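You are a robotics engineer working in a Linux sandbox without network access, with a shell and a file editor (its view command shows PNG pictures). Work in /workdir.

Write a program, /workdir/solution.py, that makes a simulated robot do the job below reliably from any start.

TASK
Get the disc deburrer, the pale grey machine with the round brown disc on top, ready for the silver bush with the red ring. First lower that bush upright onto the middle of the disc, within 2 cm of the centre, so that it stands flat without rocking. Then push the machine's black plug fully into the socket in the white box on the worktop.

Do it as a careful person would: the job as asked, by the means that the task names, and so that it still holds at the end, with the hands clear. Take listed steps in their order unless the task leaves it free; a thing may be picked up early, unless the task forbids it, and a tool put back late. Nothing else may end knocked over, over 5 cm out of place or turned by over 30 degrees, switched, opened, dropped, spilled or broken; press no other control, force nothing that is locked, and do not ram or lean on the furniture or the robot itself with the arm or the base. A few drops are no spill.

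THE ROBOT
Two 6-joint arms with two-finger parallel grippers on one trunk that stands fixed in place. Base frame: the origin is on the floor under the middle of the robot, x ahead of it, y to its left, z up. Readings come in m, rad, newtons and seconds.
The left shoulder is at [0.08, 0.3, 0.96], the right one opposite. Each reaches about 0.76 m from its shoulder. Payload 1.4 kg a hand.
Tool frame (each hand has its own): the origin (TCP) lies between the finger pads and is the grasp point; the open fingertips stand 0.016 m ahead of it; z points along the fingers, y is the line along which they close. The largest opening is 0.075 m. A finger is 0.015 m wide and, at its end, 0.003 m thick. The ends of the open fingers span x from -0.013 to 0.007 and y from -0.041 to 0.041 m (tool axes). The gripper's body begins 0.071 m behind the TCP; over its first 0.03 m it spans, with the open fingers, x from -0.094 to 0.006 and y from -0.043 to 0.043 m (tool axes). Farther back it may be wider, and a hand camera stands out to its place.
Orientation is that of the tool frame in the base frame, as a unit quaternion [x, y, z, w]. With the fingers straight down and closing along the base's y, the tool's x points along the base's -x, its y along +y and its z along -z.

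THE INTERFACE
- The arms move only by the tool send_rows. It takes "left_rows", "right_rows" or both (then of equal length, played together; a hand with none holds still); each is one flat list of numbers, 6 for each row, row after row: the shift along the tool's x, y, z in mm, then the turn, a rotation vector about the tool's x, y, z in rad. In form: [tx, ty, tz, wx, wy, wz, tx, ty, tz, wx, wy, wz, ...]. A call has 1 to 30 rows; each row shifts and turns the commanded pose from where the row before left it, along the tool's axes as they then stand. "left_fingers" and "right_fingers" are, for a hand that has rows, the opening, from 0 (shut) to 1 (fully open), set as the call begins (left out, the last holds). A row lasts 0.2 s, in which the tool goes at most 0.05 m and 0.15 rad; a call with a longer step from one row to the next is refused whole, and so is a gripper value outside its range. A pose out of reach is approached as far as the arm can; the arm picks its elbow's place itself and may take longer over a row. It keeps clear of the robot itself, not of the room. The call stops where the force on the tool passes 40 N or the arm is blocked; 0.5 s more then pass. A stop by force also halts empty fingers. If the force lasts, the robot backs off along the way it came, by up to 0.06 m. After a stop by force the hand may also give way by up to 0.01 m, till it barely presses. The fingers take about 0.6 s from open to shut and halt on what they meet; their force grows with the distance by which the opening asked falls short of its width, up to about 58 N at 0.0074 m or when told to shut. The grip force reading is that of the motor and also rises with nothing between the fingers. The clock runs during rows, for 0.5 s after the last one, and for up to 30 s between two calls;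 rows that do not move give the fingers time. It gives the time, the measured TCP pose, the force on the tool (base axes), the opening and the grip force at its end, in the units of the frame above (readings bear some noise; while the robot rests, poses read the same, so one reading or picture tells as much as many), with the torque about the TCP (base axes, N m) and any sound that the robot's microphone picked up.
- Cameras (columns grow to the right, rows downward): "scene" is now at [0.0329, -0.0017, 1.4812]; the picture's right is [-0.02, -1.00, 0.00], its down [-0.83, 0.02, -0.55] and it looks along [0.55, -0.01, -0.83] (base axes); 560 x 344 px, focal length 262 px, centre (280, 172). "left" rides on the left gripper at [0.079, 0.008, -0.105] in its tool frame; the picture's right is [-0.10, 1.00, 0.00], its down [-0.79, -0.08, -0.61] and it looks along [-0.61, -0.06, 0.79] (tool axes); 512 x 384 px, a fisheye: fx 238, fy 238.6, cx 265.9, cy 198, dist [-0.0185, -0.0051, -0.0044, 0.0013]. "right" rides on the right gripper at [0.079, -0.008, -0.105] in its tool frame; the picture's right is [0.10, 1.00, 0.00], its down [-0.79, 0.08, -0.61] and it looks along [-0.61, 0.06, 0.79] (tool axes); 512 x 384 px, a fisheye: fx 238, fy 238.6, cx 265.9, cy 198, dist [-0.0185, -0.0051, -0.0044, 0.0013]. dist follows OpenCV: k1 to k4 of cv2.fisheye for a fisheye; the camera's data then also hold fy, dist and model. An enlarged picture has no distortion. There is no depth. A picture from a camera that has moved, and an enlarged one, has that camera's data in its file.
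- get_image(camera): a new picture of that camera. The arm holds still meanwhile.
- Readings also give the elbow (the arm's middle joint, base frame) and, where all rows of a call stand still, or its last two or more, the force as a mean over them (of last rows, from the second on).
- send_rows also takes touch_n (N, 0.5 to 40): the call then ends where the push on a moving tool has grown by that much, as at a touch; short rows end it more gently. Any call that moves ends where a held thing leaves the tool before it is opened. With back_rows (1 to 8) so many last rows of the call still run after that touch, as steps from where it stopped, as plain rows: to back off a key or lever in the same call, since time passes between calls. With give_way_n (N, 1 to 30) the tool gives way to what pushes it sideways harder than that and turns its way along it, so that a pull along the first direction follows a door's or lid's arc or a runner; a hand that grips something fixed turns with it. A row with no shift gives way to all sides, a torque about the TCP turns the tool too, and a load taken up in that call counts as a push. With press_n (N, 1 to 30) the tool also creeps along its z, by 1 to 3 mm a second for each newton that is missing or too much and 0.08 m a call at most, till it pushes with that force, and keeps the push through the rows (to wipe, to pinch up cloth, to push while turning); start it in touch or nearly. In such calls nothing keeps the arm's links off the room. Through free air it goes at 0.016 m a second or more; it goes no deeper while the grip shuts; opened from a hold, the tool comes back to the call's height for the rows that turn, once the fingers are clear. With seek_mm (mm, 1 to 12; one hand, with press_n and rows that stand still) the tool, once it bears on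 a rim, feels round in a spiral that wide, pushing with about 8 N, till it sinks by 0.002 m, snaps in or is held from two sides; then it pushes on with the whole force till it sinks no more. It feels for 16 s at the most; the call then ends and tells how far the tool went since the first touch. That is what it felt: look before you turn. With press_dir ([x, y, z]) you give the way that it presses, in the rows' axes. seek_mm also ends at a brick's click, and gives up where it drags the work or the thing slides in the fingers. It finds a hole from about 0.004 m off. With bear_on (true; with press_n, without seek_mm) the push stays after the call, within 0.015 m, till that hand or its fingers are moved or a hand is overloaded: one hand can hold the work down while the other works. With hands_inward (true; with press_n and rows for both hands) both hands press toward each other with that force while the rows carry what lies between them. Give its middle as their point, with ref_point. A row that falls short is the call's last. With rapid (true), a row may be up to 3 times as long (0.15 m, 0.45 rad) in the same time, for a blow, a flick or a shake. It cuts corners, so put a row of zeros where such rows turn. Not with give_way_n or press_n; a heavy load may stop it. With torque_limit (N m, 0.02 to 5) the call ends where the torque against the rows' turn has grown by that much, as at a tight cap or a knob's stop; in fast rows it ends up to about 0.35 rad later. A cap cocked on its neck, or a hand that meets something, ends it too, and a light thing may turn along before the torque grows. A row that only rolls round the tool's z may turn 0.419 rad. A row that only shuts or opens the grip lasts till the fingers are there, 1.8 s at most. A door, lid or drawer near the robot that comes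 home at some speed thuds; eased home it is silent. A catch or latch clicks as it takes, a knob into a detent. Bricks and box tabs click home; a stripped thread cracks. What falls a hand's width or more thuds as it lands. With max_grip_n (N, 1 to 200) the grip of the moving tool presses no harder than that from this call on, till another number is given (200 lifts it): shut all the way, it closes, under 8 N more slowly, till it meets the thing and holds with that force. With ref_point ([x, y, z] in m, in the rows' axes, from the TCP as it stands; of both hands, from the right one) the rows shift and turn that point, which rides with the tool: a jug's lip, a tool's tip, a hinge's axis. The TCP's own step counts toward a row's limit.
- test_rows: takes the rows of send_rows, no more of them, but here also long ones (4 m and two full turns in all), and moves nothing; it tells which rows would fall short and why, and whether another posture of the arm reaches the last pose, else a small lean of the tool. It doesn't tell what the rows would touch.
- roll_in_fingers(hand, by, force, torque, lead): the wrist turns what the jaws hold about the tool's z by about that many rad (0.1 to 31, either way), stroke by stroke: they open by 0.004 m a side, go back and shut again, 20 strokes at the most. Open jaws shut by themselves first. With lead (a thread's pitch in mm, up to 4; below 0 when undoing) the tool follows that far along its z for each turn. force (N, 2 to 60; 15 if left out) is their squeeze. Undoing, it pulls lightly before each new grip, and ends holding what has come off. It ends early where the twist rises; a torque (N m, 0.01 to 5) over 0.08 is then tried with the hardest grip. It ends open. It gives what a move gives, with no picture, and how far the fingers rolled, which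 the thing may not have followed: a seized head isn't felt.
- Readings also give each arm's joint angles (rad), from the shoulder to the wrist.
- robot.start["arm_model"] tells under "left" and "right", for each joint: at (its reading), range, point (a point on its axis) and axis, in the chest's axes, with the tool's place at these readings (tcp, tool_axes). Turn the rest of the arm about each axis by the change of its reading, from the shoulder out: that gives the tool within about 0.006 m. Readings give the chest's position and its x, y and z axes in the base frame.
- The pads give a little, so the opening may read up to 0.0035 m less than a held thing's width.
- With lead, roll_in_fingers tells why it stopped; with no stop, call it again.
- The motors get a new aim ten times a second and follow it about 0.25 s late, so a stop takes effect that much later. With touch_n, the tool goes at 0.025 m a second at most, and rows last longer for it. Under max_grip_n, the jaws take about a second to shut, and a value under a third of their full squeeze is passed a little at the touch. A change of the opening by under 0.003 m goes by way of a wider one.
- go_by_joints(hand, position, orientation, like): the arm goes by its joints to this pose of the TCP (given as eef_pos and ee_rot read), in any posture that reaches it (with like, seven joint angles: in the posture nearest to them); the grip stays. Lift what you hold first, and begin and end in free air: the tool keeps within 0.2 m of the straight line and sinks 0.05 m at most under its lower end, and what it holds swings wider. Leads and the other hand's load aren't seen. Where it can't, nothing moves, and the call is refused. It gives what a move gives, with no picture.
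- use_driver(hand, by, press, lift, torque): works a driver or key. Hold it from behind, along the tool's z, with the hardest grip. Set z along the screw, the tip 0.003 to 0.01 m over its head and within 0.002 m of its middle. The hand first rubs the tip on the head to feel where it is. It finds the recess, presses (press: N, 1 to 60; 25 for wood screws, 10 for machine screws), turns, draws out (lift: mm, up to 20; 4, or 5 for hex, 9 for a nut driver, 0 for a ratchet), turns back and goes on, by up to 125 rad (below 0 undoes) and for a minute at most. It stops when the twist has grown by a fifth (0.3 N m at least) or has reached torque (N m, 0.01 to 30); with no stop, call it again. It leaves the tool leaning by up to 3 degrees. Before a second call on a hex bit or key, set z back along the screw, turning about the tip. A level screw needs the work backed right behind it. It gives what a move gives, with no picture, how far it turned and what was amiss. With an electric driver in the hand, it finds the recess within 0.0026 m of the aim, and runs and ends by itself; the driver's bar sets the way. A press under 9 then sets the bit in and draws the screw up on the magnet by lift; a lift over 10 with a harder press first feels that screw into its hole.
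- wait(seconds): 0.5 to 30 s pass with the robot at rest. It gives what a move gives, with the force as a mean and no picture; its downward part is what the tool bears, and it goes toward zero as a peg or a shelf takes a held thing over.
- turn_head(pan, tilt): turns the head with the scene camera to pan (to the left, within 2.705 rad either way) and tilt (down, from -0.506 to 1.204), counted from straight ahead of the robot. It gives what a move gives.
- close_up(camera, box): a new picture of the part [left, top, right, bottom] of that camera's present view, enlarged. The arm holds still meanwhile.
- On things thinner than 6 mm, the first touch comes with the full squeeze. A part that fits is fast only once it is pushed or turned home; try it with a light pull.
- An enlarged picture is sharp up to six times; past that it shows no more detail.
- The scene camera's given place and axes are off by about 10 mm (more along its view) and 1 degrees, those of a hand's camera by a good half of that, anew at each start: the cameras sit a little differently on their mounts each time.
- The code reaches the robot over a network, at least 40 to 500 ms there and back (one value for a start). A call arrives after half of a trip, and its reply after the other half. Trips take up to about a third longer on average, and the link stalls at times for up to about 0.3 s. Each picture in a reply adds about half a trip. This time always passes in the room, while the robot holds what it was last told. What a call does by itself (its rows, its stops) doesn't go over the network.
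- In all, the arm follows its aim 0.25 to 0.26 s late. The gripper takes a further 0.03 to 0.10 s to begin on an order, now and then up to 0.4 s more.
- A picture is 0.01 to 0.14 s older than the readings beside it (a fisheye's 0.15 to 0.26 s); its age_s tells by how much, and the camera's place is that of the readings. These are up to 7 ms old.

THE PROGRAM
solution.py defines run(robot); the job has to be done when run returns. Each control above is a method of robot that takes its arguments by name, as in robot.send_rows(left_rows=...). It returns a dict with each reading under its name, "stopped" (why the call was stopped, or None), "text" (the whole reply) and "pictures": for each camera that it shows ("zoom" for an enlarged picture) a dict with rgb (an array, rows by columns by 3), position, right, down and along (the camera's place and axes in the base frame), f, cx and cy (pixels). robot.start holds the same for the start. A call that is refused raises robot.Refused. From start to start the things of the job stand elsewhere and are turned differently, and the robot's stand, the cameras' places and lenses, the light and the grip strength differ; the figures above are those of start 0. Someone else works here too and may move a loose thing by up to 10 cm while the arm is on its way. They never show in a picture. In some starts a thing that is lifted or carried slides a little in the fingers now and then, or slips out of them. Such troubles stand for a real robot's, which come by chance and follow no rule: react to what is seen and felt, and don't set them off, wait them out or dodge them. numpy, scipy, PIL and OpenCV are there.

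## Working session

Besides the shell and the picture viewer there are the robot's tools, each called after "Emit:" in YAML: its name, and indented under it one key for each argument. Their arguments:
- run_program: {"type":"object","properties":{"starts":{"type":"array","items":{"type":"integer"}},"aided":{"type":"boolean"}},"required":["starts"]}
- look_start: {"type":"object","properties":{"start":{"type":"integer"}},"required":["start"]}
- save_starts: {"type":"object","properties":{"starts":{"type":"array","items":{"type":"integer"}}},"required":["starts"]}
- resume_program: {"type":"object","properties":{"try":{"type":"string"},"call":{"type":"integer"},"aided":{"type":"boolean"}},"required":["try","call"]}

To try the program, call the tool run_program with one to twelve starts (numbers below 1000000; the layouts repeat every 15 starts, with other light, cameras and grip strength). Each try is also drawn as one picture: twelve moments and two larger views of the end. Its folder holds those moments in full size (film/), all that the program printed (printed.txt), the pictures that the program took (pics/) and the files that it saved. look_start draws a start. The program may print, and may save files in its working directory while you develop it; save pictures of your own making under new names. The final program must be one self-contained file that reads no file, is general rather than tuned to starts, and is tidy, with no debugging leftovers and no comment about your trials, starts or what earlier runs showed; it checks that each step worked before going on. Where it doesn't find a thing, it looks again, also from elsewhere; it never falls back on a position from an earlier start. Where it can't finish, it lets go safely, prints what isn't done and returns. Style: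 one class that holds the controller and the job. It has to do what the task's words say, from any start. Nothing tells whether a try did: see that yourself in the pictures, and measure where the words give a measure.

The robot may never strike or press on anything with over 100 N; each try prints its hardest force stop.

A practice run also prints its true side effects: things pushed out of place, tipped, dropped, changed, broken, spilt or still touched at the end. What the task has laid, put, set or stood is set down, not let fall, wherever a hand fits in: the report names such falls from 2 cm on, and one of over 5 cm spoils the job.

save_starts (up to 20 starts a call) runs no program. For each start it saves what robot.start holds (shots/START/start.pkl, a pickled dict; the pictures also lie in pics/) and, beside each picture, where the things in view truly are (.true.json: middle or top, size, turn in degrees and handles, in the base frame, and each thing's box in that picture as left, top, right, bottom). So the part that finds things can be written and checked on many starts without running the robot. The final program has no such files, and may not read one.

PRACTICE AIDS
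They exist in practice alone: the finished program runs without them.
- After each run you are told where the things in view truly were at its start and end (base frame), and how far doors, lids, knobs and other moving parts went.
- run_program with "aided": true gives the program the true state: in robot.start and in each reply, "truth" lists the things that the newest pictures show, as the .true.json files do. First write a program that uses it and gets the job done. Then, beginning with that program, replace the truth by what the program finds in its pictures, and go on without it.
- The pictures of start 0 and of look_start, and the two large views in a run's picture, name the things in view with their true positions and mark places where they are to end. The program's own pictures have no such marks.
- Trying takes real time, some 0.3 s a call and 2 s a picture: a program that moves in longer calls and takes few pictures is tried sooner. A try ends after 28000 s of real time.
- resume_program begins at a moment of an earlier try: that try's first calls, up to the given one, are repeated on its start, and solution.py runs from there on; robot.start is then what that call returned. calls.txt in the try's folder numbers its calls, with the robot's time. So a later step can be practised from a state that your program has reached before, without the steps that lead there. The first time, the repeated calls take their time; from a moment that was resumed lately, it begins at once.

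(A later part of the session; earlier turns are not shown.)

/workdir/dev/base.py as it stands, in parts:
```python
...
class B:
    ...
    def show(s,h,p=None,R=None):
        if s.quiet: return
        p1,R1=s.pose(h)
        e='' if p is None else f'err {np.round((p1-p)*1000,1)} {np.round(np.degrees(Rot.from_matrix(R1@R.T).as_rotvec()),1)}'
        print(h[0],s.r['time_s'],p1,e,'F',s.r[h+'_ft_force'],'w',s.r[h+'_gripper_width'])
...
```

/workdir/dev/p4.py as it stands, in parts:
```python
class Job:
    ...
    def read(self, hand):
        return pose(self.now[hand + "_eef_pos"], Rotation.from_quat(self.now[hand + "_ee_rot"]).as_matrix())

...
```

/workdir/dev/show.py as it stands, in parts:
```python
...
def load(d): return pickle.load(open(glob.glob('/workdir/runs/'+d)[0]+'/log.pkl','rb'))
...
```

```bash
cd /workdir/dev; cat p2.py; cat p5.py
```

```text
# ---------------------------------------------------------------- the things (sizes in m)
G = dict(seam=-0.0085, pin=0.0024, pw=0.6, b1=0.35, b2=0.1, sw=1.0, e1=0.2, e2=0.3, e3=1, px=0.0177, py=0.0197, pz=0.012, pr=0.0056, ta=0.5, sr=0.0053, sl=0.033, sz=0.0018, s0=0.022,
         dr=0.058, hx=0.0067, gr=0.0643, gz=-0.006, gb=-0.011, mx=0.0795, my=0.0847, mt=-0.0112, mr=0.012, mc=0.0,
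         bn=0.013, bb=0.0175, bh=0.057, bs=0.032, bo=0.00465, r0=0.0446, r1=0.0495, bt=0.0127)
PINS = 0.0312   # from the middle of the plug's body to the tips of its pins
GRIP = 0.006 * Z    # where the fingers hold the plug, in the tool frame
CORD_ROOT = np.array([0.058, -0.085, -0.076])   # where the cord leaves the machine
CORD = 0.125    # how far the plug's end of the cord may go from there
BUSH_WEIGHT = 4.3
NECK = 0.051    # where the bush is held, above its foot


def blobs(mask):
    """The pixels of each connected patch, the largest first."""
    count, labels, stats, _ = cv2.connectedComponentsWithStats(mask.astype(np.uint8))
    for k in sorted(range(1, count), key=lambda k: -stats[k, 4])[:8]:
        yield np.argwhere(labels == k)[:, ::-1].astype(float)


def facing(rows, eye):
    """Of a circle round an upright cylinder, the half toward the eye."""
    front = ((eye[..., None, :] - rows[..., :3]) * rows[..., 6:9]).sum(-1) > 0.25 * norm(eye[..., None, :2], axis=-1)
    return outline(rows[..., :3] + 0 * eye[..., None, :], rows[..., 3:6], rows[..., 6:9], rows[..., 9], front * rows[..., 10])


def machine_outline(eye):
    """Origin: the middle of the disc's top."""
    case = block(eye, (G['mt'] - 0.04) * Z + G['mc'] * X, (G['mx'], G['my'], 0.04), G['mr'], 30, EITHER)
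    case[..., 10] *= (case[..., 2] > -0.075) & ~shades((pose(-0.006 * Z), (0.064, 0.064, 0.006)), eye, case[..., :3])
    return joined(case, circle(0 * Z, G['dr'], 48, EITHER), circle(0 * Z, G['hx'], 12, BRIGHT),
                  facing(circle(G['gb'] * Z, G['gr'], 64, DARK), eye))


def find_discs(cam):
    """Where the middle of a round, level, brown disc may be."""
    r, g, b = np.moveaxis(cam["rgb"] / np.percentile(cam["rgb"], 90, (0, 1)), 2, 0)
    brown = (r - b > 0.13 * (r + 0.1)) & (g > 0.53 * r) & (g > 0.93 * b) & (r < 0.85)
    for pixels in blobs(cv2.morphologyEx(brown.astype(np.uint8), cv2.MORPH_OPEN, np.ones((3, 3)))):
        rim = cv2.convexHull(pixels.astype(np.float32))[:, 0]
        if len(rim) > 7 and (ray(cam, rim)[:, 2] < -0.1).all():
            eye = at(cam["pose"])
            flat = on_level(cam, rim, eye[2] - 1)[:, :2].astype(np.float32)
            middle, radius = cv2.minEnclosingCircle(flat)
            if cv2.contourArea(flat) > 0.75 * np.pi * radius ** 2:
                place = eye + (np.r_[middle, eye[2] - 1] - eye) * G['dr'] / radius
                if 0.6 < place[2] < 1.25:
                    yield place


def find_machine(cam, expected, sigma, span=0.04):
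    """The machine, from the white nut in the middle of its disc, within span of where it is expected."""
    pixels, eye = scale(cam, at(expected)), at(cam["pose"])
    brown = (cam["rgb"][..., 0] - cam["rgb"][..., 2]) / (cam["rgb"][..., 0] + 25)
    nut = cv2.GaussianBlur(brown, (0, 0), 0.012 * pixels) - cv2.GaussianBlur(brown, (0, 0), 0.002 * pixels)
    nut *= cv2.GaussianBlur(cam["grey"], (0, 0), 0.002 * pixels) > cv2.GaussianBlur(cam["grey"], (0, 0), 0.012 * pixels)
    spots = peaks(nut, 0.01 * pixels, 0.03)
    spots = spots[norm(spots - project(cam, at(expected)), axis=1) < span * pixels][:4]
    places = eye + ray(cam, spots)[:, None] * (norm(at(expected) - eye) + np.linspace(-span, span, 9))[:, None]
    tilts = about(cam["pose"][:3, 0], np.array([-1.5, -0.75, 0, 0.75, 1.5]) * np.degrees(sigma[3]))
    turns = about(Z, np.array([-1.5, -0.75, 0, 0.75, 1.5]) * np.degrees(sigma[5]))
    poses = pose(places.reshape(-1, 1, 1, 3), tilts[:, None] @ turns @ axes(expected)).reshape(-1, 4, 4)
    guesses = [expected] + (likeliest(cam, machine_outline, poses, 4, 0.002) if len(poses) else [])
    return max((fit(cam, machine_outline, P, sigma, 0.006, expected) for P in guesses), key=merit)


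def peaks(image, apart, least):
    """The pixels where an image has a local maximum, the highest first."""
    spots = np.argwhere((image == cv2.dilate(image, np.ones((int(apart) | 1,) * 2))) & (image > least))
    return spots[np.argsort(-image[tuple(spots.T)]), ::-1].astype(float)


def socket_outline(eye):
    """Origin: the middle of the plate's top; the holes lie along y."""
    rim = block(eye, -0.005 * Z, (0.042, 0.042, 0.005), 0.003, 24, EITHER)
    rim[..., 10] *= (rim[..., 2] > -0.004) & (np.abs(rim[..., 5]) < 0.5)
    holes = [circle(side * 0.0095 * Y, 0.0028, 16, DARK) for side in (1, -1)]
    seams = [outline(out * 0.042 + np.linspace(-0.034, 0.034, 16)[:, None] * along + G['seam'] * Z + 0 * eye[..., None, :], along,
                     -Z, LINE, (eye @ out - 0.042 > 0.6 * eye[..., 2])[..., None]) for out, along in ((-X, Y), (Y, X), (-Y, X))]
    return joined(rim, circle(0 * Z, 0.02485, 48, LINE), *holes, *seams)


def find_socket(cam, expected, sigma, span=0.05):
    """The socket, from a pair of dark spots on a light ground, within span of where it is expected."""
    pixels, eye, grey = scale(cam, at(expected)), at(cam["pose"]), np.log(cam["grey"])
    disc = cv2.getStructuringElement(cv2.MORPH_ELLIPSE, (int(0.011 * pixels) | 1,) * 2)
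    ground = cv2.morphologyEx(grey, cv2.MORPH_CLOSE, disc)
    dark = cv2.GaussianBlur(ground - grey, (0, 0), 0.001 * pixels) * (ground > np.percentile(grey, 98) - 0.6)
    spots = peaks(dark, 0.005 * pixels, 0.03)
    spots = spots[norm(spots - project(cam, at(expected)), axis=1) < (span + 0.01) * pixels][:150]
    rays, poses = ray(cam, spots), []
    for tilt in about(cam["pose"][:3, 0], np.array([-1.5, -0.75, 0, 0.75, 1.5]) * np.degrees(sigma[3])):
        R = tilt @ axes(expected)
        flat = rays / np.maximum(-rays @ R[:, 2:], 0.02)
        a, b = np.triu_indices(len(flat), 1)
        line = (flat[a] - flat[b]) @ R
        places = eye + (flat[a] + flat[b]) / 2 * 0.019 / norm(line, axis=1, keepdims=True)
        angles = (np.degrees(np.arctan2(line[:, 1], line[:, 0])) % 180) - 90
        off = places - at(expected)
        near = (norm(off, axis=1) < span) & (np.abs(off[:, 2]) < 0.06) & (np.abs(angles) < 3 * np.degrees(sigma[5]) + 5)
        poses += list(pose(places[near], R @ about(Z, angles[near])))
    offsets = np.arange(-0.012, 0.013, 0.001)
    guesses = likeliest(cam, socket_outline, moved(expected, grid(offsets, offsets) @ cam["pose"][:3, :2].T), 2)
    guesses += likeliest(cam, socket_outline, np.array(poses), 4) if poses else []
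    return max((fit(cam, socket_outline, P, sigma, 0.004, expected) for P in guesses), key=merit)


def bush_outline(eye):
    """Origin: the middle of the foot."""
    bands = [facing(circle(h * Z, G['bn'], 32, RED), eye) for h in (G['r0'], G['r1'])]
    bands[0][..., 6:9], bands[1][..., 6:9] = -Z, Z
    top = joined(circle(G['bh'] * Z, G['bo'], 12, DARK), circle(G['bh'] * Z, G['bt'], 24, EITHER))
    top = outline(top[:, :3] + 0 * eye[..., None, :], top[:, 3:6], top[:, 6:9], top[:, 9],
                  eye[..., 2:] - G['bh'] > 0.15 * norm(eye, axis=-1, keepdims=True))
    return joined(rod(eye, 0.002 * Z, G['bs'] * Z, G['bb'], 12, EITHER), rod(eye, 0.04 * Z, 0.055 * Z, G['bn'], 8, EITHER),
                  facing(circle(0.0005 * Z, G['bb'], 32, EITHER), eye), top, *bands)


def find_bush(cam, poses, sigma):
    """The likeliest of these poses of the bush: red on its ring, and neither above nor below it."""
    toward = apply(inv(poses), at(cam["pose"]))
    around = about(Z, np.degrees(np.arctan2(toward[:, 1:2], toward[:, :1])) + (-45, -20, 0, 20, 45)) @ X * G['bn']
    below, ring, above = [project(cam, apply(poses, around + h * Z)) for h in (0.041, 0.047, 0.053)]
    red = sample(cam["red"], ring)
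    band = np.minimum(red - sample(cam["red"], below), red - sample(cam["red"], above)).mean(1) * within(cam, ring).all(1)
    poses = poses[band > max(0.06, 0.5 * band.max())]
    guesses = likeliest(cam, bush_outline, poses, 4) if len(poses) else []
    return max((fit(cam, bush_outline, P, sigma, 0.004) for P in guesses), key=merit, default=NOTHING)


def find_bin(cam, table, R, height=0.09):
    """A box, turned like R, round the largest red thing on the worktop."""
    for pixels in blobs(cam["red"] > 0.3):
        ends = [on_level(cam, pixels, z) @ R for z in (table, table + height)]
        low, high = np.max([e.min(0) for e in ends], 0)[:2], np.min([e.max(0) for e in ends], 0)[:2]
        if (high - low > 0.05).all():
            return [(pose(np.r_[(R @ np.r_[low + high, 0])[:2] / 2, table + height / 2], R), np.r_[high - low, height] / 2)]
    return []


def plug_body(eye, n=5):
    half = np.array([G['px'], G['py'], G['pz']]); inner = half - G['pr']
    parts = [block(eye, 0 * Z, half, G['pr'], n, EITHER)]
    for side, along in ((X, Y), (-X, Y), (Y, X), (-Y, X)):
        middle = inner * (side + Z) + G['pr'] * (np.sin(G['ta']) * side + np.cos(G['ta']) * Z)
        shown = ((eye - middle) @ side > 0.25 * norm(eye, axis=-1)) & (eye[..., 2] - middle[2] > 0.15 * norm(eye, axis=-1))
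        points = np.linspace(middle - inner * along, middle + inner * along, n) + 0 * eye[..., None, :]
        parts.append(outline(points, along, side - Z, BRIGHT, 0.6 * shown[..., None]))
    return joined(*parts)


def plug_stub(eye):
    stub = rod(eye, -G['s0'] * Y + G['sz'] * Z, -G['sl'] * Y + G['sz'] * Z, G['sr'], 7, EITHER)
    stub = joined(stub, circle(-G['sl'] * Y + G['sz'] * Z, G['sr'], 12, EITHER, Y) + 0 * eye[..., None, :1])
    stub[..., 10] *= G['sw'] * ~shades((np.eye(4), (G['px'], G['py'], G['pz'])), eye, stub[..., :3])
    return stub


def plug_outline(eye):
    body = plug_body(eye, 16)
    body[..., 10] *= ~shades((pose(-0.028 * Y + G['sz'] * Z), (0.005, 0.009, 0.005)), eye, body[..., :3])
    pins = joined(*[rod(eye, np.array([x, 0, -0.013]), np.array([x, 0, -0.028]), G['pin'], 9, EITHER) for x in (-0.0095, 0.0095)])
    pins[..., 10] *= G['pw'] * ~shades((np.eye(4), (G['px'], G['py'], G['pz'])), eye, pins[..., :3])
    return joined(body, plug_stub(eye), pins)


def leanings(most, step):
    """Turns about level axes, up to so many degrees."""
    steps = np.arange(-most, most + 1, step)
    turns = grid(steps, steps, [0])
    return turn(np.radians(turns[norm(turns, axis=1) <= most]))


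def resting(places, R):
    """Poses of the plug, turned by each R, with its lowest point at each place's height."""
    ends = np.vstack([grid((-0.0095, 0.0095), [0], [-PINS]), grid((-0.018, 0.018), (-0.02, 0.02), (-0.012, 0.012))])
    R = R.reshape(-1, 3, 3)
    return pose(places[:, None] - (R[:, 2] @ ends.T).min(1)[:, None] * Z, R).reshape(-1, 4, 4)


def plainness(cam, poses, white, stub=False):
    """How far the faces of a plug at these poses would be dark, colourless and even (0 to 1)."""
    eye, half, spots = at(cam["pose"]), np.array([G['px'], G['py'], G['pz']]), grid([1], (-1, 0, 1), (-1, 0, 1))
    toward = unit(((eye - at(poses))[:, None] @ axes(poses))[:, 0])
    faces = np.array([np.roll(spots, k, 1) * (half - 0.006 * (np.arange(3) != k)) for k in range(3)])
    points = apply(poses, (faces * np.sign(toward)[:, None, None]).reshape(-1, 27, 3))
    uv = project(cam, points)
    weight = np.repeat(np.abs(toward) / half, 9, 1) * within(cam, uv)
    for box in cam["screens"]:
        weight *= ~shades(box, eye, points)
    if stub:
        weight *= ~shades((poses[0] @ pose(-0.028 * Y + G['sz'] * Z), (0.007, 0.009, 0.007)), eye, points)
    colour = (sample(cam["rgb"], uv).reshape(-1, 3, 9, 3) + 10) / (white + 10)
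    level = colour.mean(-1)
    odd = (np.log(level / np.median(level, -1, keepdims=True)) / G['e1']) ** 2 + (np.ptp(colour, axis=-1) / level / G['e2']) ** 2
    return ((np.exp(-odd) * (level < 0.62)).reshape(-1, 27) * weight).sum(1) / (weight.sum(1) + 1e-9)


def find_plug(cam, poses, white, sigma, expected=np.eye(4), trust=0.0):
    """The likeliest of these poses of the plug; little lean from the expected pose counts, and by trust, little turn."""
    poses = poses[sample(cam["grey"], project(cam, at(poses))) < 0.65 * white.mean()]
    if not len(poses):
        return NOTHING
    plain = np.concatenate([plainness(cam, part, white) for part in np.array_split(poses, len(poses) // 5000 + 1)])
    use = plain >= 0.6 * plain.max()
    guesses = likeliest(cam, plug_body, poses[use], 8, 0.0011, (plain * (1 - tilt(inv(expected) @ poses) / 200))[use])
    fits = [fit(cam, plug_outline, P @ pose(0 * Z, R), sigma, 0.003) for P in guesses for R in about(Z, np.arange(4) * 90)]
    fits.append(fit(cam, plug_outline, expected, sigma, 0.003))
    for found in fits:
        found["worth"] = -np.inf
        if found["score"]:
            change, found["plain"] = inv(expected) @ found["pose"], plainness(cam, found["pose"][None], white, True)[0]
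            found["worth"] = merit(found) * found["plain"] - 0.15 * tilt(change) + trust * (change[1, 1] - 1)
    global ALL; ALL = fits
    return max(fits, key=lambda found: found["worth"])


def find_fingertip(cam, tip, direction):
    """The pixel where a dark finger ends, near the tip's expected place."""
    uv, pixels = project(cam, tip), scale(cam, tip)
    along = unit(project(cam, tip + 0.001 * direction) - uv)
    off = norm(np.dstack(np.indices(cam["grey"].shape)[::-1]) - uv, axis=2) / pixels
    dark, light = np.percentile(cam["grey"][off < 0.022], [2, 70])
    for finger in blobs((cam["grey"] < (dark + light) / 2) & (off < 0.04) & (light > 2 * dark)):
        end = finger[finger @ along > (finger @ along).max() - 0.001 * pixels]
        return end.mean(0) + along * ((end @ along).max() - end.mean(0) @ along)

    # ------------------------------------------------------------ the bush (left hand)

    def machine_bearings(self):
        corners = apply(self.machine, grid((-0.08, 0.08), (-0.085, 0.085), (-0.06, 0)))
        return self.bearings("left", self.hand_view("left", corners, 0.02), find_machine, self.machine)

    def bush_in(self, cam, centre, span):
        """The bush where it stands within span of a centre, or None."""
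        cam["screens"] = [self.boxes[name] for name in ("case", "bin") if name in self.boxes]
        found = find_bush(cam, pose(self.surface(centre, span, 0.002)), spread((0.01, 0.01, 0.003), 2))
        return found["pose"] if found["score"] > 0.45 else None

    def bush_from_head(self):
        for side in (0.1, 0, 0.25, -0.15):
            centre = at(self.machine) + [-0.03, side, -0.06]
            bush = self.bush_in(self.head_view(centre, 0.45), centre, 0.2)
            if bush is not None:
                return bush

    def bush_at_hand(self, expected, span, degrees):
        """The bush as the left camera sees it, near an expected pose, or None."""
        cam = self.hand_view("left", apply(expected, np.outer((0, 0.057), Z)), 0.025 + span)
        offsets, turns = np.linspace(-span, span, 13), np.radians(np.linspace(-degrees, degrees, 7))
        neck = moved(expected @ pose(NECK * Z), grid(offsets, offsets, offsets)[:, None], np.outer(turns, self.where("left")[:3, 1]))
        found = find_bush(cam, (neck @ pose(-NECK * Z)).reshape(-1, 4, 4), spread(0.006, 3))
        return found["pose"] if found["score"] > 0.45 else None

    def plan_bush(self, bush):
        """The hand's pose on the bush's neck from which it also reaches the disc."""
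        azimuth, lean = np.arange(-80, 51, 5)[:, None], np.arange(35, 81, 5)
        grips, ends = [hand_pose(at(P) + NECK * Z, azimuth, lean) @ pose(-0.003 * Z) for P in (bush, self.machine)]
        cost = self.strain("left", grips, 0.045, 0.12) + self.strain("left", ends, 0.045).min(0)
        cost += (azimuth / 250) ** 2 + (lean / 200) ** 2
        self.say('plan bush', np.round(cost.min(), 2), azimuth[cost.argmin() // len(lean)], lean[cost.argmin() % len(lean)], loud=True)
        return grips.reshape(-1, 4, 4)[cost.argmin()]

    def take_bush(self, bush):
        """Grip the bush by its neck. Tells whether the fingers hold it."""
        grip = self.plan_bush(bush)
        high = max(0.05, self.table + 0.17 - grip[2, 3])
        self.go("left", moved(grip, high * Z), opening=0.045)
        for rise, span in ((0.035, 0.012), (0, 0.008)):
            self.go("left", moved(grip, rise * Z), speed=0.08)
            self.settle("left", moved(grip, rise * Z), 0.002, 4)
            self.tag = 'rise %g' % rise
            seen = self.bush_at_hand(bush, span, 3)
            if seen is None:
                return False
            shift = apply(seen, NECK * Z) - apply(bush, NECK * Z)
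            self.say('bush shift', _mm(shift), 'tilt %.1f' % tilt(seen), self.true(BUSH))
            bush, grip = moved(bush, shift), moved(grip, shift)
        self.settle("left", grip)
        self.bush_held = inv(self.where("left")) @ bush
        return 0.019 < self.fingers("left", 0) < 0.037

    def set_bush(self):
        """Carry the held bush over the machine and lower it onto the middle of the disc."""
        here = self.where("left")
        bush, self.force["left"] = here @ self.bush_held, BUSH_WEIGHT
        if not self.go("left", moved(here, (self.machine[2, 3] + 0.03 - bush[2, 3]) * Z), speed=0.1):
            return False
        turns = np.arange(-100, 101, 5)
        for gap in (0.025, 0.012):
            self.tag = 'held %g' % gap
            bush = self.bush_at_hand(self.where("left") @ self.bush_held, 0.01, 20)
            if bush is None:
                return False
            self.say('in hand', _mm(twist(self.where('left') @ self.bush_held, bush)), self.width('left'), self.true(BUSH))
            self.bush_held = inv(self.where("left")) @ bush
            ends = pose(at(self.machine), about(Z, turns) @ axes(levelled(bush))) @ inv(self.bush_held)
            end = ends[np.argmin(self.strain("left", ends, FULL) + (turns / 300) ** 2)]
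            if not self.go("left", moved(end, 0.03 * Z), speed=0.1):
                return False
            self.settle("left", moved(end, gap * Z), 0.003, 3)
            self.machine_bearings()
            turns = np.zeros(1)
        self.settle("left", moved(end, 0.004 * Z), 0.002, 4)
        self.say('low', self.true(BUSH), self.now['left_ft_force'])
        self.exert("left", -0.5, speed=0.03)
        for _ in range(4):
            before = self.where("left")[2, 3]
            self.say('down', _mm(twist(end, self.where('left'))), self.now['left_ft_force'])
            if not self.glide("left", [moved(self.aim["left"], -0.005 * Z)], 0.02):
                return False
            if before - self.where("left")[2, 3] < 0.001 and before < end[2, 3] + 0.004:
                break
        self.force["left"] = 0.0
        self.tag = 'down'; self.bush_at_hand(self.where("left") @ self.bush_held, 0.01, 20); self.say('down', self.true(BUSH))
        self.fingers("left", FULL)
        return True

    def let_go(self, hand, opening, rise):
        """Open the fingers and lift them clear."""
        self.fingers(hand, opening)
        self.go(hand, moved(self.where(hand), rise * Z - 0.015 * unit(self.where(hand)[:3, 2] * [1, 1, 0])), speed=0.08)

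    def stand_bush(self):
        self.calibrate("left", 1)
        for _ in range(6):
            self.go("left", hand_pose(at(self.machine) + [-0.18, 0.2, 0.1], -20, 45))
            self.tag = 'first'
            self.machine_bearings()
            bush = self.bush_from_head()
            if bush is None:
                raise RuntimeError("the bush is not to be seen")
            self.say('bush from head', _mm(at(bush) - at(self.machine)), self.true(BUSH), loud=True)
            if norm(at(bush) - at(self.machine)) < 0.012 and tilt(bush) < 8:
                self.boxes["bush"] = (bush @ pose(0.029 * Z), (0.018, 0.018, 0.029))
                return
            if self.take_bush(bush) and self.set_bush():
                self.go("left", self.where("left") @ pose(-0.05 * Z), speed=0.08)
            else:
                self.say('failed', self.width('left'), self.true(BUSH), loud=True)
                self.let_go("left", 0.045, 0.11)
        raise RuntimeError("the bush does not stand on the middle of the disc")
```

```bash
cd /workdir/dev; cat devtail.py mk.sh exp14.py exp5.py exp11.py t_dbg.py show.py
```

```text
# ================= dev only
import pickle as _pk, time as _tm
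np.set_printoptions(precision=1, suppress=True, linewidth=170)
_LOG = []
BUSH = 'red-ringed short bush'
_PICS = []
def _mm(t): return np.round(t * [1000, 1000, 1000, 57.3, 57.3, 57.3][:len(t)], 1)
_camera = camera
def camera(p):
    c = _camera(p); c['raw'] = p['rgb']; return c
_fit = fit
def _logged(name):
    f = globals()[name]
    def g(cam, *a, **k):
        r = f(cam, *a, **k)
        if not any(cam['raw'] is p for p in _PICS): _PICS.append(cam['raw'])
        _LOG.append(dict(fn=name, pic=[cam['raw'] is p for p in _PICS].index(True), cam={k: cam[k] for k in ('pose', 'f', 'centre', 'screens')},
                         args=[x if not (isinstance(x, np.ndarray) and x.size > 200000) else None for x in a], kw=k, out=r, t=_JOB[0].now['time_s'], truth=_JOB[0].now.get('truth'), tag=_JOB[0].tag))
        return r
    globals()[name] = g
for _n in ('find_socket', 'find_machine', 'find_bush', 'find_plug', 'find_held_plug'):
    if _n in globals(): _logged(_n)
_JOB = [None]
class Dev(Job):
    tag = ''
    def __init__(s, robot):
        _JOB[0] = s; s.lines = []; s.moves = []; super().__init__(robot)
    def say(s, *a, loud=False):
        line = '%3d %5.1f ' % (s.robot.n, s.now['time_s']) + ' '.join(str(x) for x in a)
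        s.lines.append(line)
        if loud: print(line)
    def send(s, hand, aims, opening=None, **o):
        ok = super().send(hand, aims, opening, **o)
        s.moves.append((hand, s.aim[hand], s.read(hand), s.where(hand), s.joints(hand), s.now[hand + '_ft_force'], s.width(hand), s.now['time_s']))
        if not ok or 'hear' in s.now['text'] or 'sound' in s.now['text']: s.say('SEND', hand, ok, str(s.now['stopped'])[:85], [l[:90] for l in s.now['text'].split('\n') if 'reach' in l or 'sound' in l or 'hear' in l], loud=True)
        return ok
    def settle(s, hand, goal, *a, **k):
        n = len(s.moves); ok = super().settle(hand, goal, *a, **k)
        s.say('settle', hand, ok, len(s.moves) - n, _mm(twist(goal, s.where(hand))), 'lead', _mm(twist(s.read(hand), s.aim[hand])))
        return ok
    def bearings(s, hand, cam, finder, known):
        b = s.where(hand); ok = super().bearings(hand, cam, finder, known)
        s.say('bearings', hand, ok, '%.2f %.2f' % (_LOG[-1]['out']['score'], _LOG[-1]['out']['shown']), _mm(twist(b, s.where(hand))))
        return ok
    def true(s, name='disc deburrer plug'):
        T = {t['name']: t for t in s.now.get('truth', [])}
        if name in T:
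            ref = s.T0['socket' if 'plug' in name else 'abrasive disc']['centre']; t = T[name]
            return 'TRUE %s yaw %s tilt %s' % (np.round((np.array(t['centre']) - [ref[0], ref[1], 0.909 if 'plug' in name else 0.87]) * 1000), t.get('yaw'), t.get('tilt'))
        return ''
    def close_up(s, name, low, high, size):
        low, high = np.clip(low, 0, size - 20), np.clip(high, 20, size)
        r = s.robot.close_up(camera=name, box=[int(v) for v in np.r_[low, np.maximum(high, low + 20)]])
        if 'truth' in r: s.now['truth'] = r['truth']
        return camera(r['pictures']['zoom'])
    def snap(s, cam, tag):
        _PICS.append(cam['raw']); _LOG.append(dict(fn='snap', pic=len(_PICS) - 1, cam={k: cam[k] for k in ('pose', 'f', 'centre', 'screens')}, args=[], kw={}, out=None, t=s.now['time_s'], truth=s.now.get('truth'), tag=tag))
    def dump(s):
        state = {k: v for k, v in s.__dict__.items() if k not in ('robot', 'now')}
        _pk.dump(dict(log=_LOG, pics=_PICS, state=state), open('log.pkl', 'wb'))
        open('lines.txt', 'w').write('\n'.join(s.lines) + '\n')
import copy as _cp
class _Counted:
    def __init__(s, robot): s.r = robot; s.n = 0; s.start = robot.start; s.Refused = robot.Refused; s.shots = {}
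    def __getattr__(s, name):
        f = getattr(s.r, name)
        def g(**k):
            if _JOB[0] is not None:
                s.shots[s.n] = _cp.deepcopy({k: v for k, v in _JOB[0].__dict__.items() if k not in ('robot', 'now', 'lines', 'moves', 'wide', 'fisheye')})
            s.n += 1
            return f(**k)
        return g
def run(robot):
    robot = _Counted(robot)
    if 'RESUME' in globals():
        old = _pk.load(open('/workdir/runs/%s/log.pkl' % RESUME[0], 'rb'))
        job = Dev.__new__(Dev); job.__dict__.update(old['state']); job.__dict__.update(old['state'].get('shots', {}).get(RESUME[1], {}))
        job.robot, job.now, job.lines, job.moves = robot, dict(old['state'].get('last', {}), **robot.start), [], []; _JOB[0] = job; job.shots = None; job.last = None
        robot.n = RESUME[1]
    else:
        job = Dev(robot)
        job.T0 = {t['name']: t for t in robot.start.get('truth', [])}
    try:
        main(job)
    finally:
        job.shots = robot.shots; job.last = {k: v for k, v in job.now.items() if k != 'pictures'}
        job.dump()
#!/bin/bash
# usage: mk.sh < "def main(job)" : dev build
cd /workdir/dev; cat p1.py p2.py p3.py p4.py $(ls p5.py p6.py 2>/dev/null) devtail.py - > /workdir/solution.py; python3 -m py_compile /workdir/solution.py
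RESUME=('041_start3',47)
def main(job):
    h='right'; S=at(job.socket); pins=apply(job.plug_held,-PINS*Z)
    def look(tag):
        job.snap(job.head_view(S+0.02*Z,0.15),tag); print(tag,job.true(),'%.1f'%(1000*job.width(h)),_mm(twist(job.read(h),job.aim[h])),np.round(job.joints(h)[2:4],2),job.now['right_ft_force'])
    def rot(axis,deg):
        c=apply(job.where(h),pins)-at(job.where(h))+at(job.read(h))
        job.glide(h,[pose(c,about(axis,deg))@pose(-c)@job.aim[h]],0.05)
    job.exert(h,-10,speed=0.05); look('10N')
    for d in (3,3,3,-6): rot(Z,d); look('yaw %d'%d)
    for d in (3,3,3,3): rot(Y,d); look('pitch %d'%d)
    job.exert(h,-16,speed=0.05); look('16N')
    for g in (25,15,10):
        job.fingers(h,0,max_grip_n=g); look('grip %d'%g)
PUSH=(-8,-14,-18,-21,-24,-27,-30)
def main(job):
    job.survey(); job.plug_up()
def main(job):
    job.survey(); job.raise_hand("right"); job.calibrate("right", -1); job.plug_from_head()
    if job.take_plug([]):
        job.put_plug()
    job.step_back()
exec(open('/workdir/dev/show.py').read().split("if __name__")[0])
L=load(sys.argv[1]); st=L['state']; k=[1000,1000,1000,57,57,57]; S=at(st['socket'])
for m in st['moves']:
    if float(sys.argv[2])<=m[7]<=float(sys.argv[3]): print('%.1f'%m[7],'aim',np.round((at(m[1])-S)*1000),'read',np.round((at(m[2])-S)*1000),'where',np.round((at(m[3])-S)*1000),'lean %.0f'%(180-tilt(m[3])),m[4],m[5],m[6])
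# show.py run_dir [fn substr] [first:last] : tiles the logged fits
exec(open('/workdir/dev/dv.py').read())
import glob
SH=dict(find_socket='socket_outline',find_machine='machine_outline',find_bush='bush_outline',find_plug='plug_outline',find_held_plug='held_outline')
def load(d): return pickle.load(open(glob.glob('/workdir/runs/'+d)[0]+'/log.pkl','rb'))
def camof(L,e):
    c=e['cam']; R=axes(c['pose'])
    cam=camera(dict(rgb=L['pics'][e['pic']],right=R[:,0],down=R[:,1],along=R[:,2],position=at(c['pose']),f=c['f'],cx=c['centre'][0],cy=c['centre'][1])); cam['screens']=c['screens']; return cam
def picture(L,k,size=360,marks=True):
    rgb=L['pics'][k]; im=gam(rgb,0.7).copy(); txt=''
    for e in L['log']:
        if e['pic']!=k: continue
        o=e['out']; o=o[0][0] if isinstance(o,tuple) else o
        txt=txt or '%d t%.0f %s'%(k,e['t'],e['tag'])
        if o and o['pose'] is not None:
            txt+=' %s%.2f'%(e['fn'][5],o['score'])
            _,uv,_,_,_,w,_=seen_as(camof(L,e),globals()[SH[e['fn']]],o['pose'])
            for q in uv[w>0]*marks: cv2.circle(im,tuple(int(round(x*16)) for x in q),16,(0,255,0) if e['fn'] in('find_socket','find_machine') else (255,0,255),-1,cv2.LINE_AA,4)
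    if rgb.shape[0]!=344: im=im[::-1,::-1]
    im=cv2.resize(im,None,fx=size/im.shape[1],fy=size/im.shape[1],interpolation=cv2.INTER_AREA).copy()
    cv2.putText(im,txt,(3,14),0,0.45,(0,0,0),3); cv2.putText(im,txt,(3,14),0,0.45,(255,255,0),1)
    return im
if __name__=='__main__':
    ims=[]; size=int(sys.argv[1])
    for spec in sys.argv[2:]:
        d,_,sel=spec.partition('@'); L=load(d); ks=list(range(len(L['pics'])))
        if sel: ks=eval('ks[%s]'%sel) if ':' in sel else [ks[int(i)] for i in sel.split(',')]
        ims+=[picture(L,k,size) for k in ks]
    tile(ims,max(1,min(len(ims),1300//size)),'/workdir/dev/t.png')
```

```bash
cd /workdir/dev; cat t_plan.py dv.py; cat ../runs/042_start3/printed.txt | head -30; cat > t_x.py <<'E'
exec(open('/workdir/dev/show.py').read().split("if __name__")[0])
L=load('041_start3'); st=L['state']; print(np.round(st['arm']['right']['range'],2), np.round(st['arm']['right']['axis'],2), np.round(st['arm']['right']['point'],3), np.round(st['arm']['right']['at'],2))
E
python3 t_x.py; grep -n "" ../runs/041_start3/lines.txt | sed -n 18,60p | cut -c1-200
```

```text
exec(open('/workdir/dev/show.py').read().split("if __name__")[0])
exec(open('/workdir/dev/p4.py').read()+open('/workdir/dev/p5.py').read()+open('/workdir/dev/p6.py').read())
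def _mm(t): return np.round(t * [1000, 1000, 1000, 57.3, 57.3, 57.3][:len(t)], 1)
Job.say=lambda s,*a,**k: print(*a)
lay=[(75,30,-91),(73,-13,-99),(109,7,-55),(94,12,-65),(89,9,-1),(81,-19,141),(95,7,64),(72,-16,-78),(85,-5,137),(103,2,-117),(92,-35,24),(109,26,122),(114,11,6),(106,-4,-87),(87,-32,193)]
def layout(k):
    d={1:'028_start5',5:'028_start5',13:'024_start13',8:'028_start8',10:'033_start10',14:'028_start8',9:'028_start9'}.get(k,'028_start11')
    job=Job.__new__(Job); job.__dict__.update(load(d)['state']); x,y,e=lay[k]
    job.plug=job.socket@pose([x/1000,y/1000,-0.0078],about(Z,90+e)); job.boxes['bush']=(job.machine@pose(0.029*Z),(0.018,0.018,0.029))
    return job,e
if __name__=='__main__':
  for k in map(int,sys.argv[1:] or range(15)):
    job,e=layout(k); t=time.time(); print('%2d'%k,end=' '); job.plan_plug([])
  print(time.time()-t)
import pickle, sys, time
exec(open('/workdir/dev/p1.py').read()); exec(open('/workdir/dev/p2.py').read()); exec(open('/workdir/dev/p3.py').read())
from ov import tile, gam
from data import truth, pics
np.set_printoptions(precision=2,suppress=True,linewidth=170)
def crop(rgb,cam,c,items,ppm=2.4,n=220,flip=False,g=0.7):
    u=project(cam,c); k=ppm*1000/scale(cam,c)
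    M=np.array([[k,0,0],[0,k,0]],float)*(-1 if flip else 1); M[:,2]=n/2-M[:,:2]@u
    im=gam(cv2.warpAffine(rgb,M,(n,n),flags=cv2.INTER_CUBIC),g)
    for shape,P,col in items:
        _,uv,_,_,_,w,_=seen_as(cam,shape,P)
        for q in uv[w>0]@M[:,:2].T+M[:,2]:
            cv2.circle(im,tuple(int(round(x*16)) for x in q),10,col,-1,cv2.LINE_AA,4)
    return im
def yaw(P): return np.degrees(np.arctan2(P[1,0],P[0,0]))
def tune(keys,items,shape,sigma,rounds=3,step=0.0008,reach=0.0015,steps={},**kw):
    """items: [cam,P]"""
    def ev(keep=False):
        tot=0
        for it in items:
            f=fit(it[0],shape,it[1],sigma,reach,prior=it[2] if len(it)>2 else None,**kw); tot+=f['score']
            if keep: it[1]=f['pose']
        return tot/len(items)
    best=ev(True)
    for r in range(rounds):
        for k in keys:
            for d in(1,-1):
                d*=steps.get(k,step)/2**r; mv=False
                while True:
                    G[k]+=d; s=ev()
                    if s>best+3e-4: best=ev(True); mv=True
                    else: G[k]-=d; break
                if mv: break
        print('%.3f'%best,{k:round(G[k]*1000,2) for k in keys},flush=True)
10N TRUE [ 4.  1. 33.] yaw 87.0 tilt 9 39.1 [-3.4  5.5 17.3  2.3 -1.   0.8] [0.6 1.3] [3.3, -0.2, -2.5]
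yaw 3 TRUE [-5.  1. 26.] yaw 90.0 tilt 9 39.1 [-3.6  4.7 19.   2.6 -1.6  0.9] [0.4 1.4] [9.4, 1.4, -1.1]
yaw 3 TRUE [-5.  2. 29.] yaw 93.0 tilt 12 39.1 [-3.7  3.7 16.8  2.2 -0.8  0.7] [0.5 1.4] [-4.7, 0.7, -5.6]
yaw 3 TRUE [-3.  2. 29.] yaw 95.0 tilt 13 39.1 [-3.4  3.3 16.7  2.6 -1.1  0.7] [0.5 1.4] [11.2, 1.1, -0.3]
yaw -6 TRUE [ 4.  3. 33.] yaw 89.0 tilt 13 39.1 [ 0.9  4.1 21.4  1.7 -2.4  0.7] [0.9 1.1] [5.5, 0.3, -2.4]
pitch 3 TRUE [ 5.  3. 39.] yaw 89.0 tilt 11 39.1 [-0.1  4.4 13.   2.1 -1.5  0.8] [0.7 1.3] [3.5, 0.5, -2.3]
pitch 3 TRUE [ 1.  4. 31.] yaw 89.0 tilt 9 39.1 [-0.9  3.2 18.6  2.2 -1.6  0.4] [0.5 1.4] [11.2, 1.1, 1.8]
pitch 3 TRUE [ 1.  3. 32.] yaw 88.0 tilt 9 39.1 [ 0.1  3.9 17.1  2.3 -1.3  0.2] [0.5 1.4] [12.1, 0.7, -0.3]
pitch 3 TRUE [ 5.  5. 34.] yaw 87.0 tilt 9 39.1 [ 0.6  2.8 16.7  2.5 -1.6  0.3] [0.5 1.3] [9.6, 0.0, 0.9]
16N TRUE [ 5. -2. 22.] yaw 86.0 tilt 7 39.1 [-1.8 -1.2 -0.5 -0.   0.7 -0.1] [0.5 1.3] [-12.8, -0.9, -3.1]
grip 25 TRUE [ 5. -2. 22.] yaw 86.0 tilt 7 39.4 [-3.2 -0.8 -3.  -0.1  1.3  0. ] [0.6 1.3] [-1.7, -0.8, 0.6]
grip 15 TRUE [ 5. -2. 22.] yaw 86.0 tilt 7 39.7 [-4.3 -1.5 -3.4 -0.4  1.1  0.1] [0.5 1.4] [10.6, -0.6, 5.6]
grip 10 TRUE [ 5. -2. 22.] yaw 86.0 tilt 8 39.7 [-4.6 -1.6 -3.5 -0.5  1.2 -0. ] [0.5 1.3] [5.0, 0.4, 2.9]
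[[-2.58  3.02]
 [-1.54  2.06]
 [ 0.03  3.05]
 [-1.54  1.54]
 [ 0.03  3.11]
 [-2.06  2.06]] [[ 0.    0.    1.  ]
 [ 0.01  1.    0.  ]
 [ 0.01  1.    0.  ]
 [ 0.01  1.    0.  ]
 [-1.    0.01  0.  ]
 [-0.   -0.   -1.  ]] [[ 0.06 -0.3   0.92]
 [ 0.08 -0.3   0.96]
 [ 0.2  -0.3   1.2 ]
 [ 0.44 -0.3   1.13]
 [ 0.48 -0.3   1.05]
 [ 0.44 -0.3   1.02]] [-0.01  0.47  1.62  1.06  1.58 -0.  ]
18: 30  52.6 seating 0.62
19: 33  67.1 settle right True 1 [ 1.6 -0.8 -3.3 -0.3  0.   0.1] lead [-5.8  3.8 14.2  2.4  0.   0.4]
20: 34  67.1 bearings right True 0.69 1.00 [-7.6  3.3 -4.1 -0.5  0.3  0.5]
21: 35  67.1 plug over 0.68 0.85 w24 [-7.1 -2.4 26.7] yaw 88 tilt 7 TRUE [-8.  1. 27.] yaw 88.0 tilt 9
22: 35  67.1 held [ 1.8 -1.1 -4.9 -0.4 -4.8  0.2] 0.0391
23: 38  73.6 settle right True 3 [-0.4  0.3  1.1 -0.3  0.3 -0.2] lead [-4.   4.4  9.2  1.2 -0.2  0.4]
24: 39  73.6 bearings right True 0.73 1.00 [ 1.  -2.   0.  -0.  -0.3 -0.4]
25: 40  73.6 plug aim 0.74 0.90 w30 [-1.   1.3 26.4] yaw 87 tilt 6 TRUE [-1.  1. 27.] yaw 87.0 tilt 7
26: 40  73.6 held [-1.9  0.2  3.   0.4 -1.6  0.1] 0.0391
27: 41  76.5 settle right True 1 [ 0.2  0.2 -0.1  0.2  0.1 -0.3] lead [-3.9  4.3 10.1  0.9 -0.2  0.6]
28: 41  76.5 aimed [0.2 0.3 3. ] TRUE [-2. -1. 25.] yaw 87.0 tilt 7
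29: 46  83.0 bearings right True 0.62 1.00 [ 2.6  1.5  1.9  0.2 -0.3 -0.1]
30: 47  83.0 plug pushed 0.70 0.84 w25 [-1.8 -0.5 18.2] yaw 87 tilt 6 TRUE [-2. -1. 19.] yaw 87.0 tilt 6
31: 47  83.0 held [-0.2  0.   0.  -0.2  0.2  0.1] 0.0391
32: 47  83.0 pushed [ 0.1  0.1 -2.6] TRUE [-2. -1. 19.] yaw 87.0 tilt 6
33: 50  92.5 open TRUE [ 4. -4. 20.] yaw 71.0 tilt 12
34: 53 103.1 bearings right True 0.72 0.51 [ 4.   1.2 -0.7  0.7 -0.3 -0.1]
35: 54 103.1 plug left 0.59 0.75 w10 [ 36.1 -14.2  18.2] yaw 149 tilt 43 TRUE [ 32. -14.  21.] yaw 42.0 tilt 46
```

```bash
cd /workdir/dev; python3 t_dbg.py 041_start3 76 93; sed -i 's/    job.exert(h,-10,speed=0.05); look/    job.force[h]=-1.5; job.exert(h,-10,speed=0.05); look/' exp14.py; bash mk.sh < exp14.py
```

```text
76.5 aim [ 7. -1. 47.] read [11. -5. 37.] where [ -6. -25.  42.] lean 48 [ 0.17  1.    0.56  1.34  0.77 -1.28] [2.2, 0.3, -1.7] 0.0391
79.0 aim [ 7. -1. 42.] read [11. -5. 37.] where [ -7. -25.  42.] lean 48 [ 0.17  0.98  0.6   1.31  0.77 -1.28] [-4.7, -1.3, -3.5] 0.0391
81.6 aim [ -6. -15.  -3.] read [ 7. -7. 28.] where [-10. -27.  33.] lean 48 [ 0.17  0.99  0.6   1.32  0.78 -1.29] [-2.5, -1.4, 5.1] 0.0391
83.0 aim [ 4. -9. 23.] read [ 9. -7. 30.] where [ -9. -27.  34.] lean 48 [ 0.17  1.01  0.56  1.35  0.77 -1.29] [5.9, 0.0, 2.8] 0.0391
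88.0 aim [-19. -34. -51.] read [ 6. -8. 26.] where [ -8. -27.  32.] lean 47 [ 0.17  1.    0.59  1.34  0.78 -1.29] [-5.0, -1.3, 12.0] 0.0391
90.7 aim [  3. -10.  24.] read [ 9. -6. 29.] where [ -6. -25.  35.] lean 48 [ 0.17  1.01  0.56  1.35  0.77 -1.31] [5.2, -0.7, 1.5] 0.0391
92.5 aim [  3. -10.  24.] read [  2. -10.  22.] where [-12. -29.  28.] lean 47 [ 0.17  0.99  0.62  1.34  0.79 -1.29] [-7.9, -0.4, -2.6] 0.0682
```

Emit:
resume_program:
  try: "041_start3"
  call: 47
  aided: true

```text
start 3: the program ran to its end; ended at 121 s after 26 calls; force stops 0; side effects: deburrer plug is still touched; picture: runs/043_start3/film.png
truly, at the start (base frame, m): red-ringed short bush middle [0.515, 0.207, 0.899], turned -164.0 degrees; abrasive disc middle [0.597, 0.05, 0.961], turned to 0.0 degrees (shut 0.0, open 360.0); disc deburrer plug middle [0.651, -0.085, 0.891], turned 25.0 degrees; socket middle [0.557, -0.097, 0.898], turned 90.0 degrees; reject bin middle [0.64, 0.31, 0.915], turned 90.0 degrees; suction head middle [0.595, -0.48, 0.89], turned 90.0 degrees; vent button middle [0.595, -0.48, 0.922], slid to -0.0 (shut 0.0, open 0.003); disc deburrer cord middle [0.653, -0.094, 0.887]; black nest plate middle [0.499, -0.687, 0.8], turned 90.0 degrees
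truly, at the end (base frame, m): red-ringed short bush middle [0.515, 0.207, 0.899], turned -164.0 degrees; abrasive disc middle [0.597, 0.05, 0.961], turned to 0.0 degrees (shut 0.0, open 360.0); disc deburrer plug middle [0.555, -0.1, 0.924], turned 90.0 degrees; socket middle [0.557, -0.097, 0.898], turned 90.0 degrees; disc deburrer cord middle [0.62, -0.082, 0.905]; reject bin middle [0.64, 0.31, 0.915], turned 90.0 degrees; machined bush middle [0.8, -0.092, 0.902], turned 90.0 degrees; finished part carrier middle [0.8, -0.06, 0.876], turned 90.0 degrees; machined bush middle [0.868, -0.092, 0.902], turned 90.0 degrees; machined bush middle [0.868, -0.027, 0.902], turned 90.0 degrees; square cover plate middle [0.876, -0.26, 0.871], turned 86.0 degrees; parts scale middle [0.87, 0.14, 0.879], turned 90.0 degrees
truly, parts that move: abrasive disc turns from 0 (shut) to 360 (open) degrees: 0 at the start, 0 to 0 on the way, 0 at the end; vent button slides from 0 (shut) to 3 (open) mm: -0 at the start, -0 to -0 on the way, -0 at the end
10N TRUE [-2. -1. 19.] yaw 87.0 tilt 6 39.1 [-14.1 -14.6 -45.3  -6.    6.8  -0.9] [0.6 1.3] [-2.5, -0.9, 8.0]
yaw 3 TRUE [-2. -1. 16.] yaw 90.0 tilt 8 39.1 [-18.9 -16.4 -46.   -6.3   7.7  -0.5] [0.4 1.4] [6.3, 0.7, 11.1]
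yaw 3 TRUE [-3. -1. 16.] yaw 91.0 tilt 9 39.1 [-18.5 -16.9 -46.3  -6.5   7.    0.2] [0.4 1.4] [-0.8, 1.3, 9.1]
yaw 3 TRUE [-3. -1. 16.] yaw 92.0 tilt 10 39.1 [-16.4 -17.6 -46.2  -6.6   5.4   1.7] [0.4 1.4] [2.0, 2.4, 7.7]
yaw -6 TRUE [-3. -1. 16.] yaw 89.0 tilt 9 39.1 [ -8.7 -15.2 -40.6  -6.5   4.7  -1.4] [0.8 1.2] [0.0, -1.6, 7.7]
pitch 3 TRUE [-2. -1. 16.] yaw 89.0 tilt 7 39.1 [-13.  -15.3 -42.1  -6.2   5.8  -1.2] [0.6 1.4] [1.0, -0.7, 9.2]
pitch 3 TRUE [-2. -1. 16.] yaw 89.0 tilt 8 39.1 [-22.9 -16.8 -44.4  -6.1   8.8  -1.3] [0.3 1.4] [5.2, 1.9, 9.7]
pitch 3 TRUE [-2. -1. 16.] yaw 89.0 tilt 8 39.1 [-24.5 -16.1 -46.5  -6.5  10.2  -1.6] [0.4 1.4] [-7.7, -0.6, 5.5]
pitch 3 TRUE [-2. -1. 16.] yaw 89.0 tilt 8 39.1 [-22.3 -15.5 -40.5  -5.7   9.1  -1.9] [0.4 1.4] [6.5, 0.4, 9.2]
16N TRUE [-2. -1. 16.] yaw 89.0 tilt 8 39.1 [-30.4 -24.4 -70.5  -9.5  13.1  -2.3] [0.4 1.4] [-6.0, -0.8, 12.3]
grip 25 TRUE [-2. -2. 16.] yaw 89.0 tilt 8 39.4 [-29.9 -25.  -70.3  -9.5  12.9  -2.2] [0.4 1.4] [-7.2, -1.0, 12.0]
grip 15 TRUE [-2. -2. 15.] yaw 89.0 tilt 9 39.7 [-30.8 -24.5 -69.3  -9.3  12.6  -1.9] [0.4 1.4] [-2.3, 1.0, 10.6]
grip 10 TRUE [-2. -3. 15.] yaw 90.0 tilt 10 39.7 [-30.  -23.1 -67.8  -9.2  12.3  -1.5] [0.4 1.4] [-6.7, -1.2, 11.4]
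```

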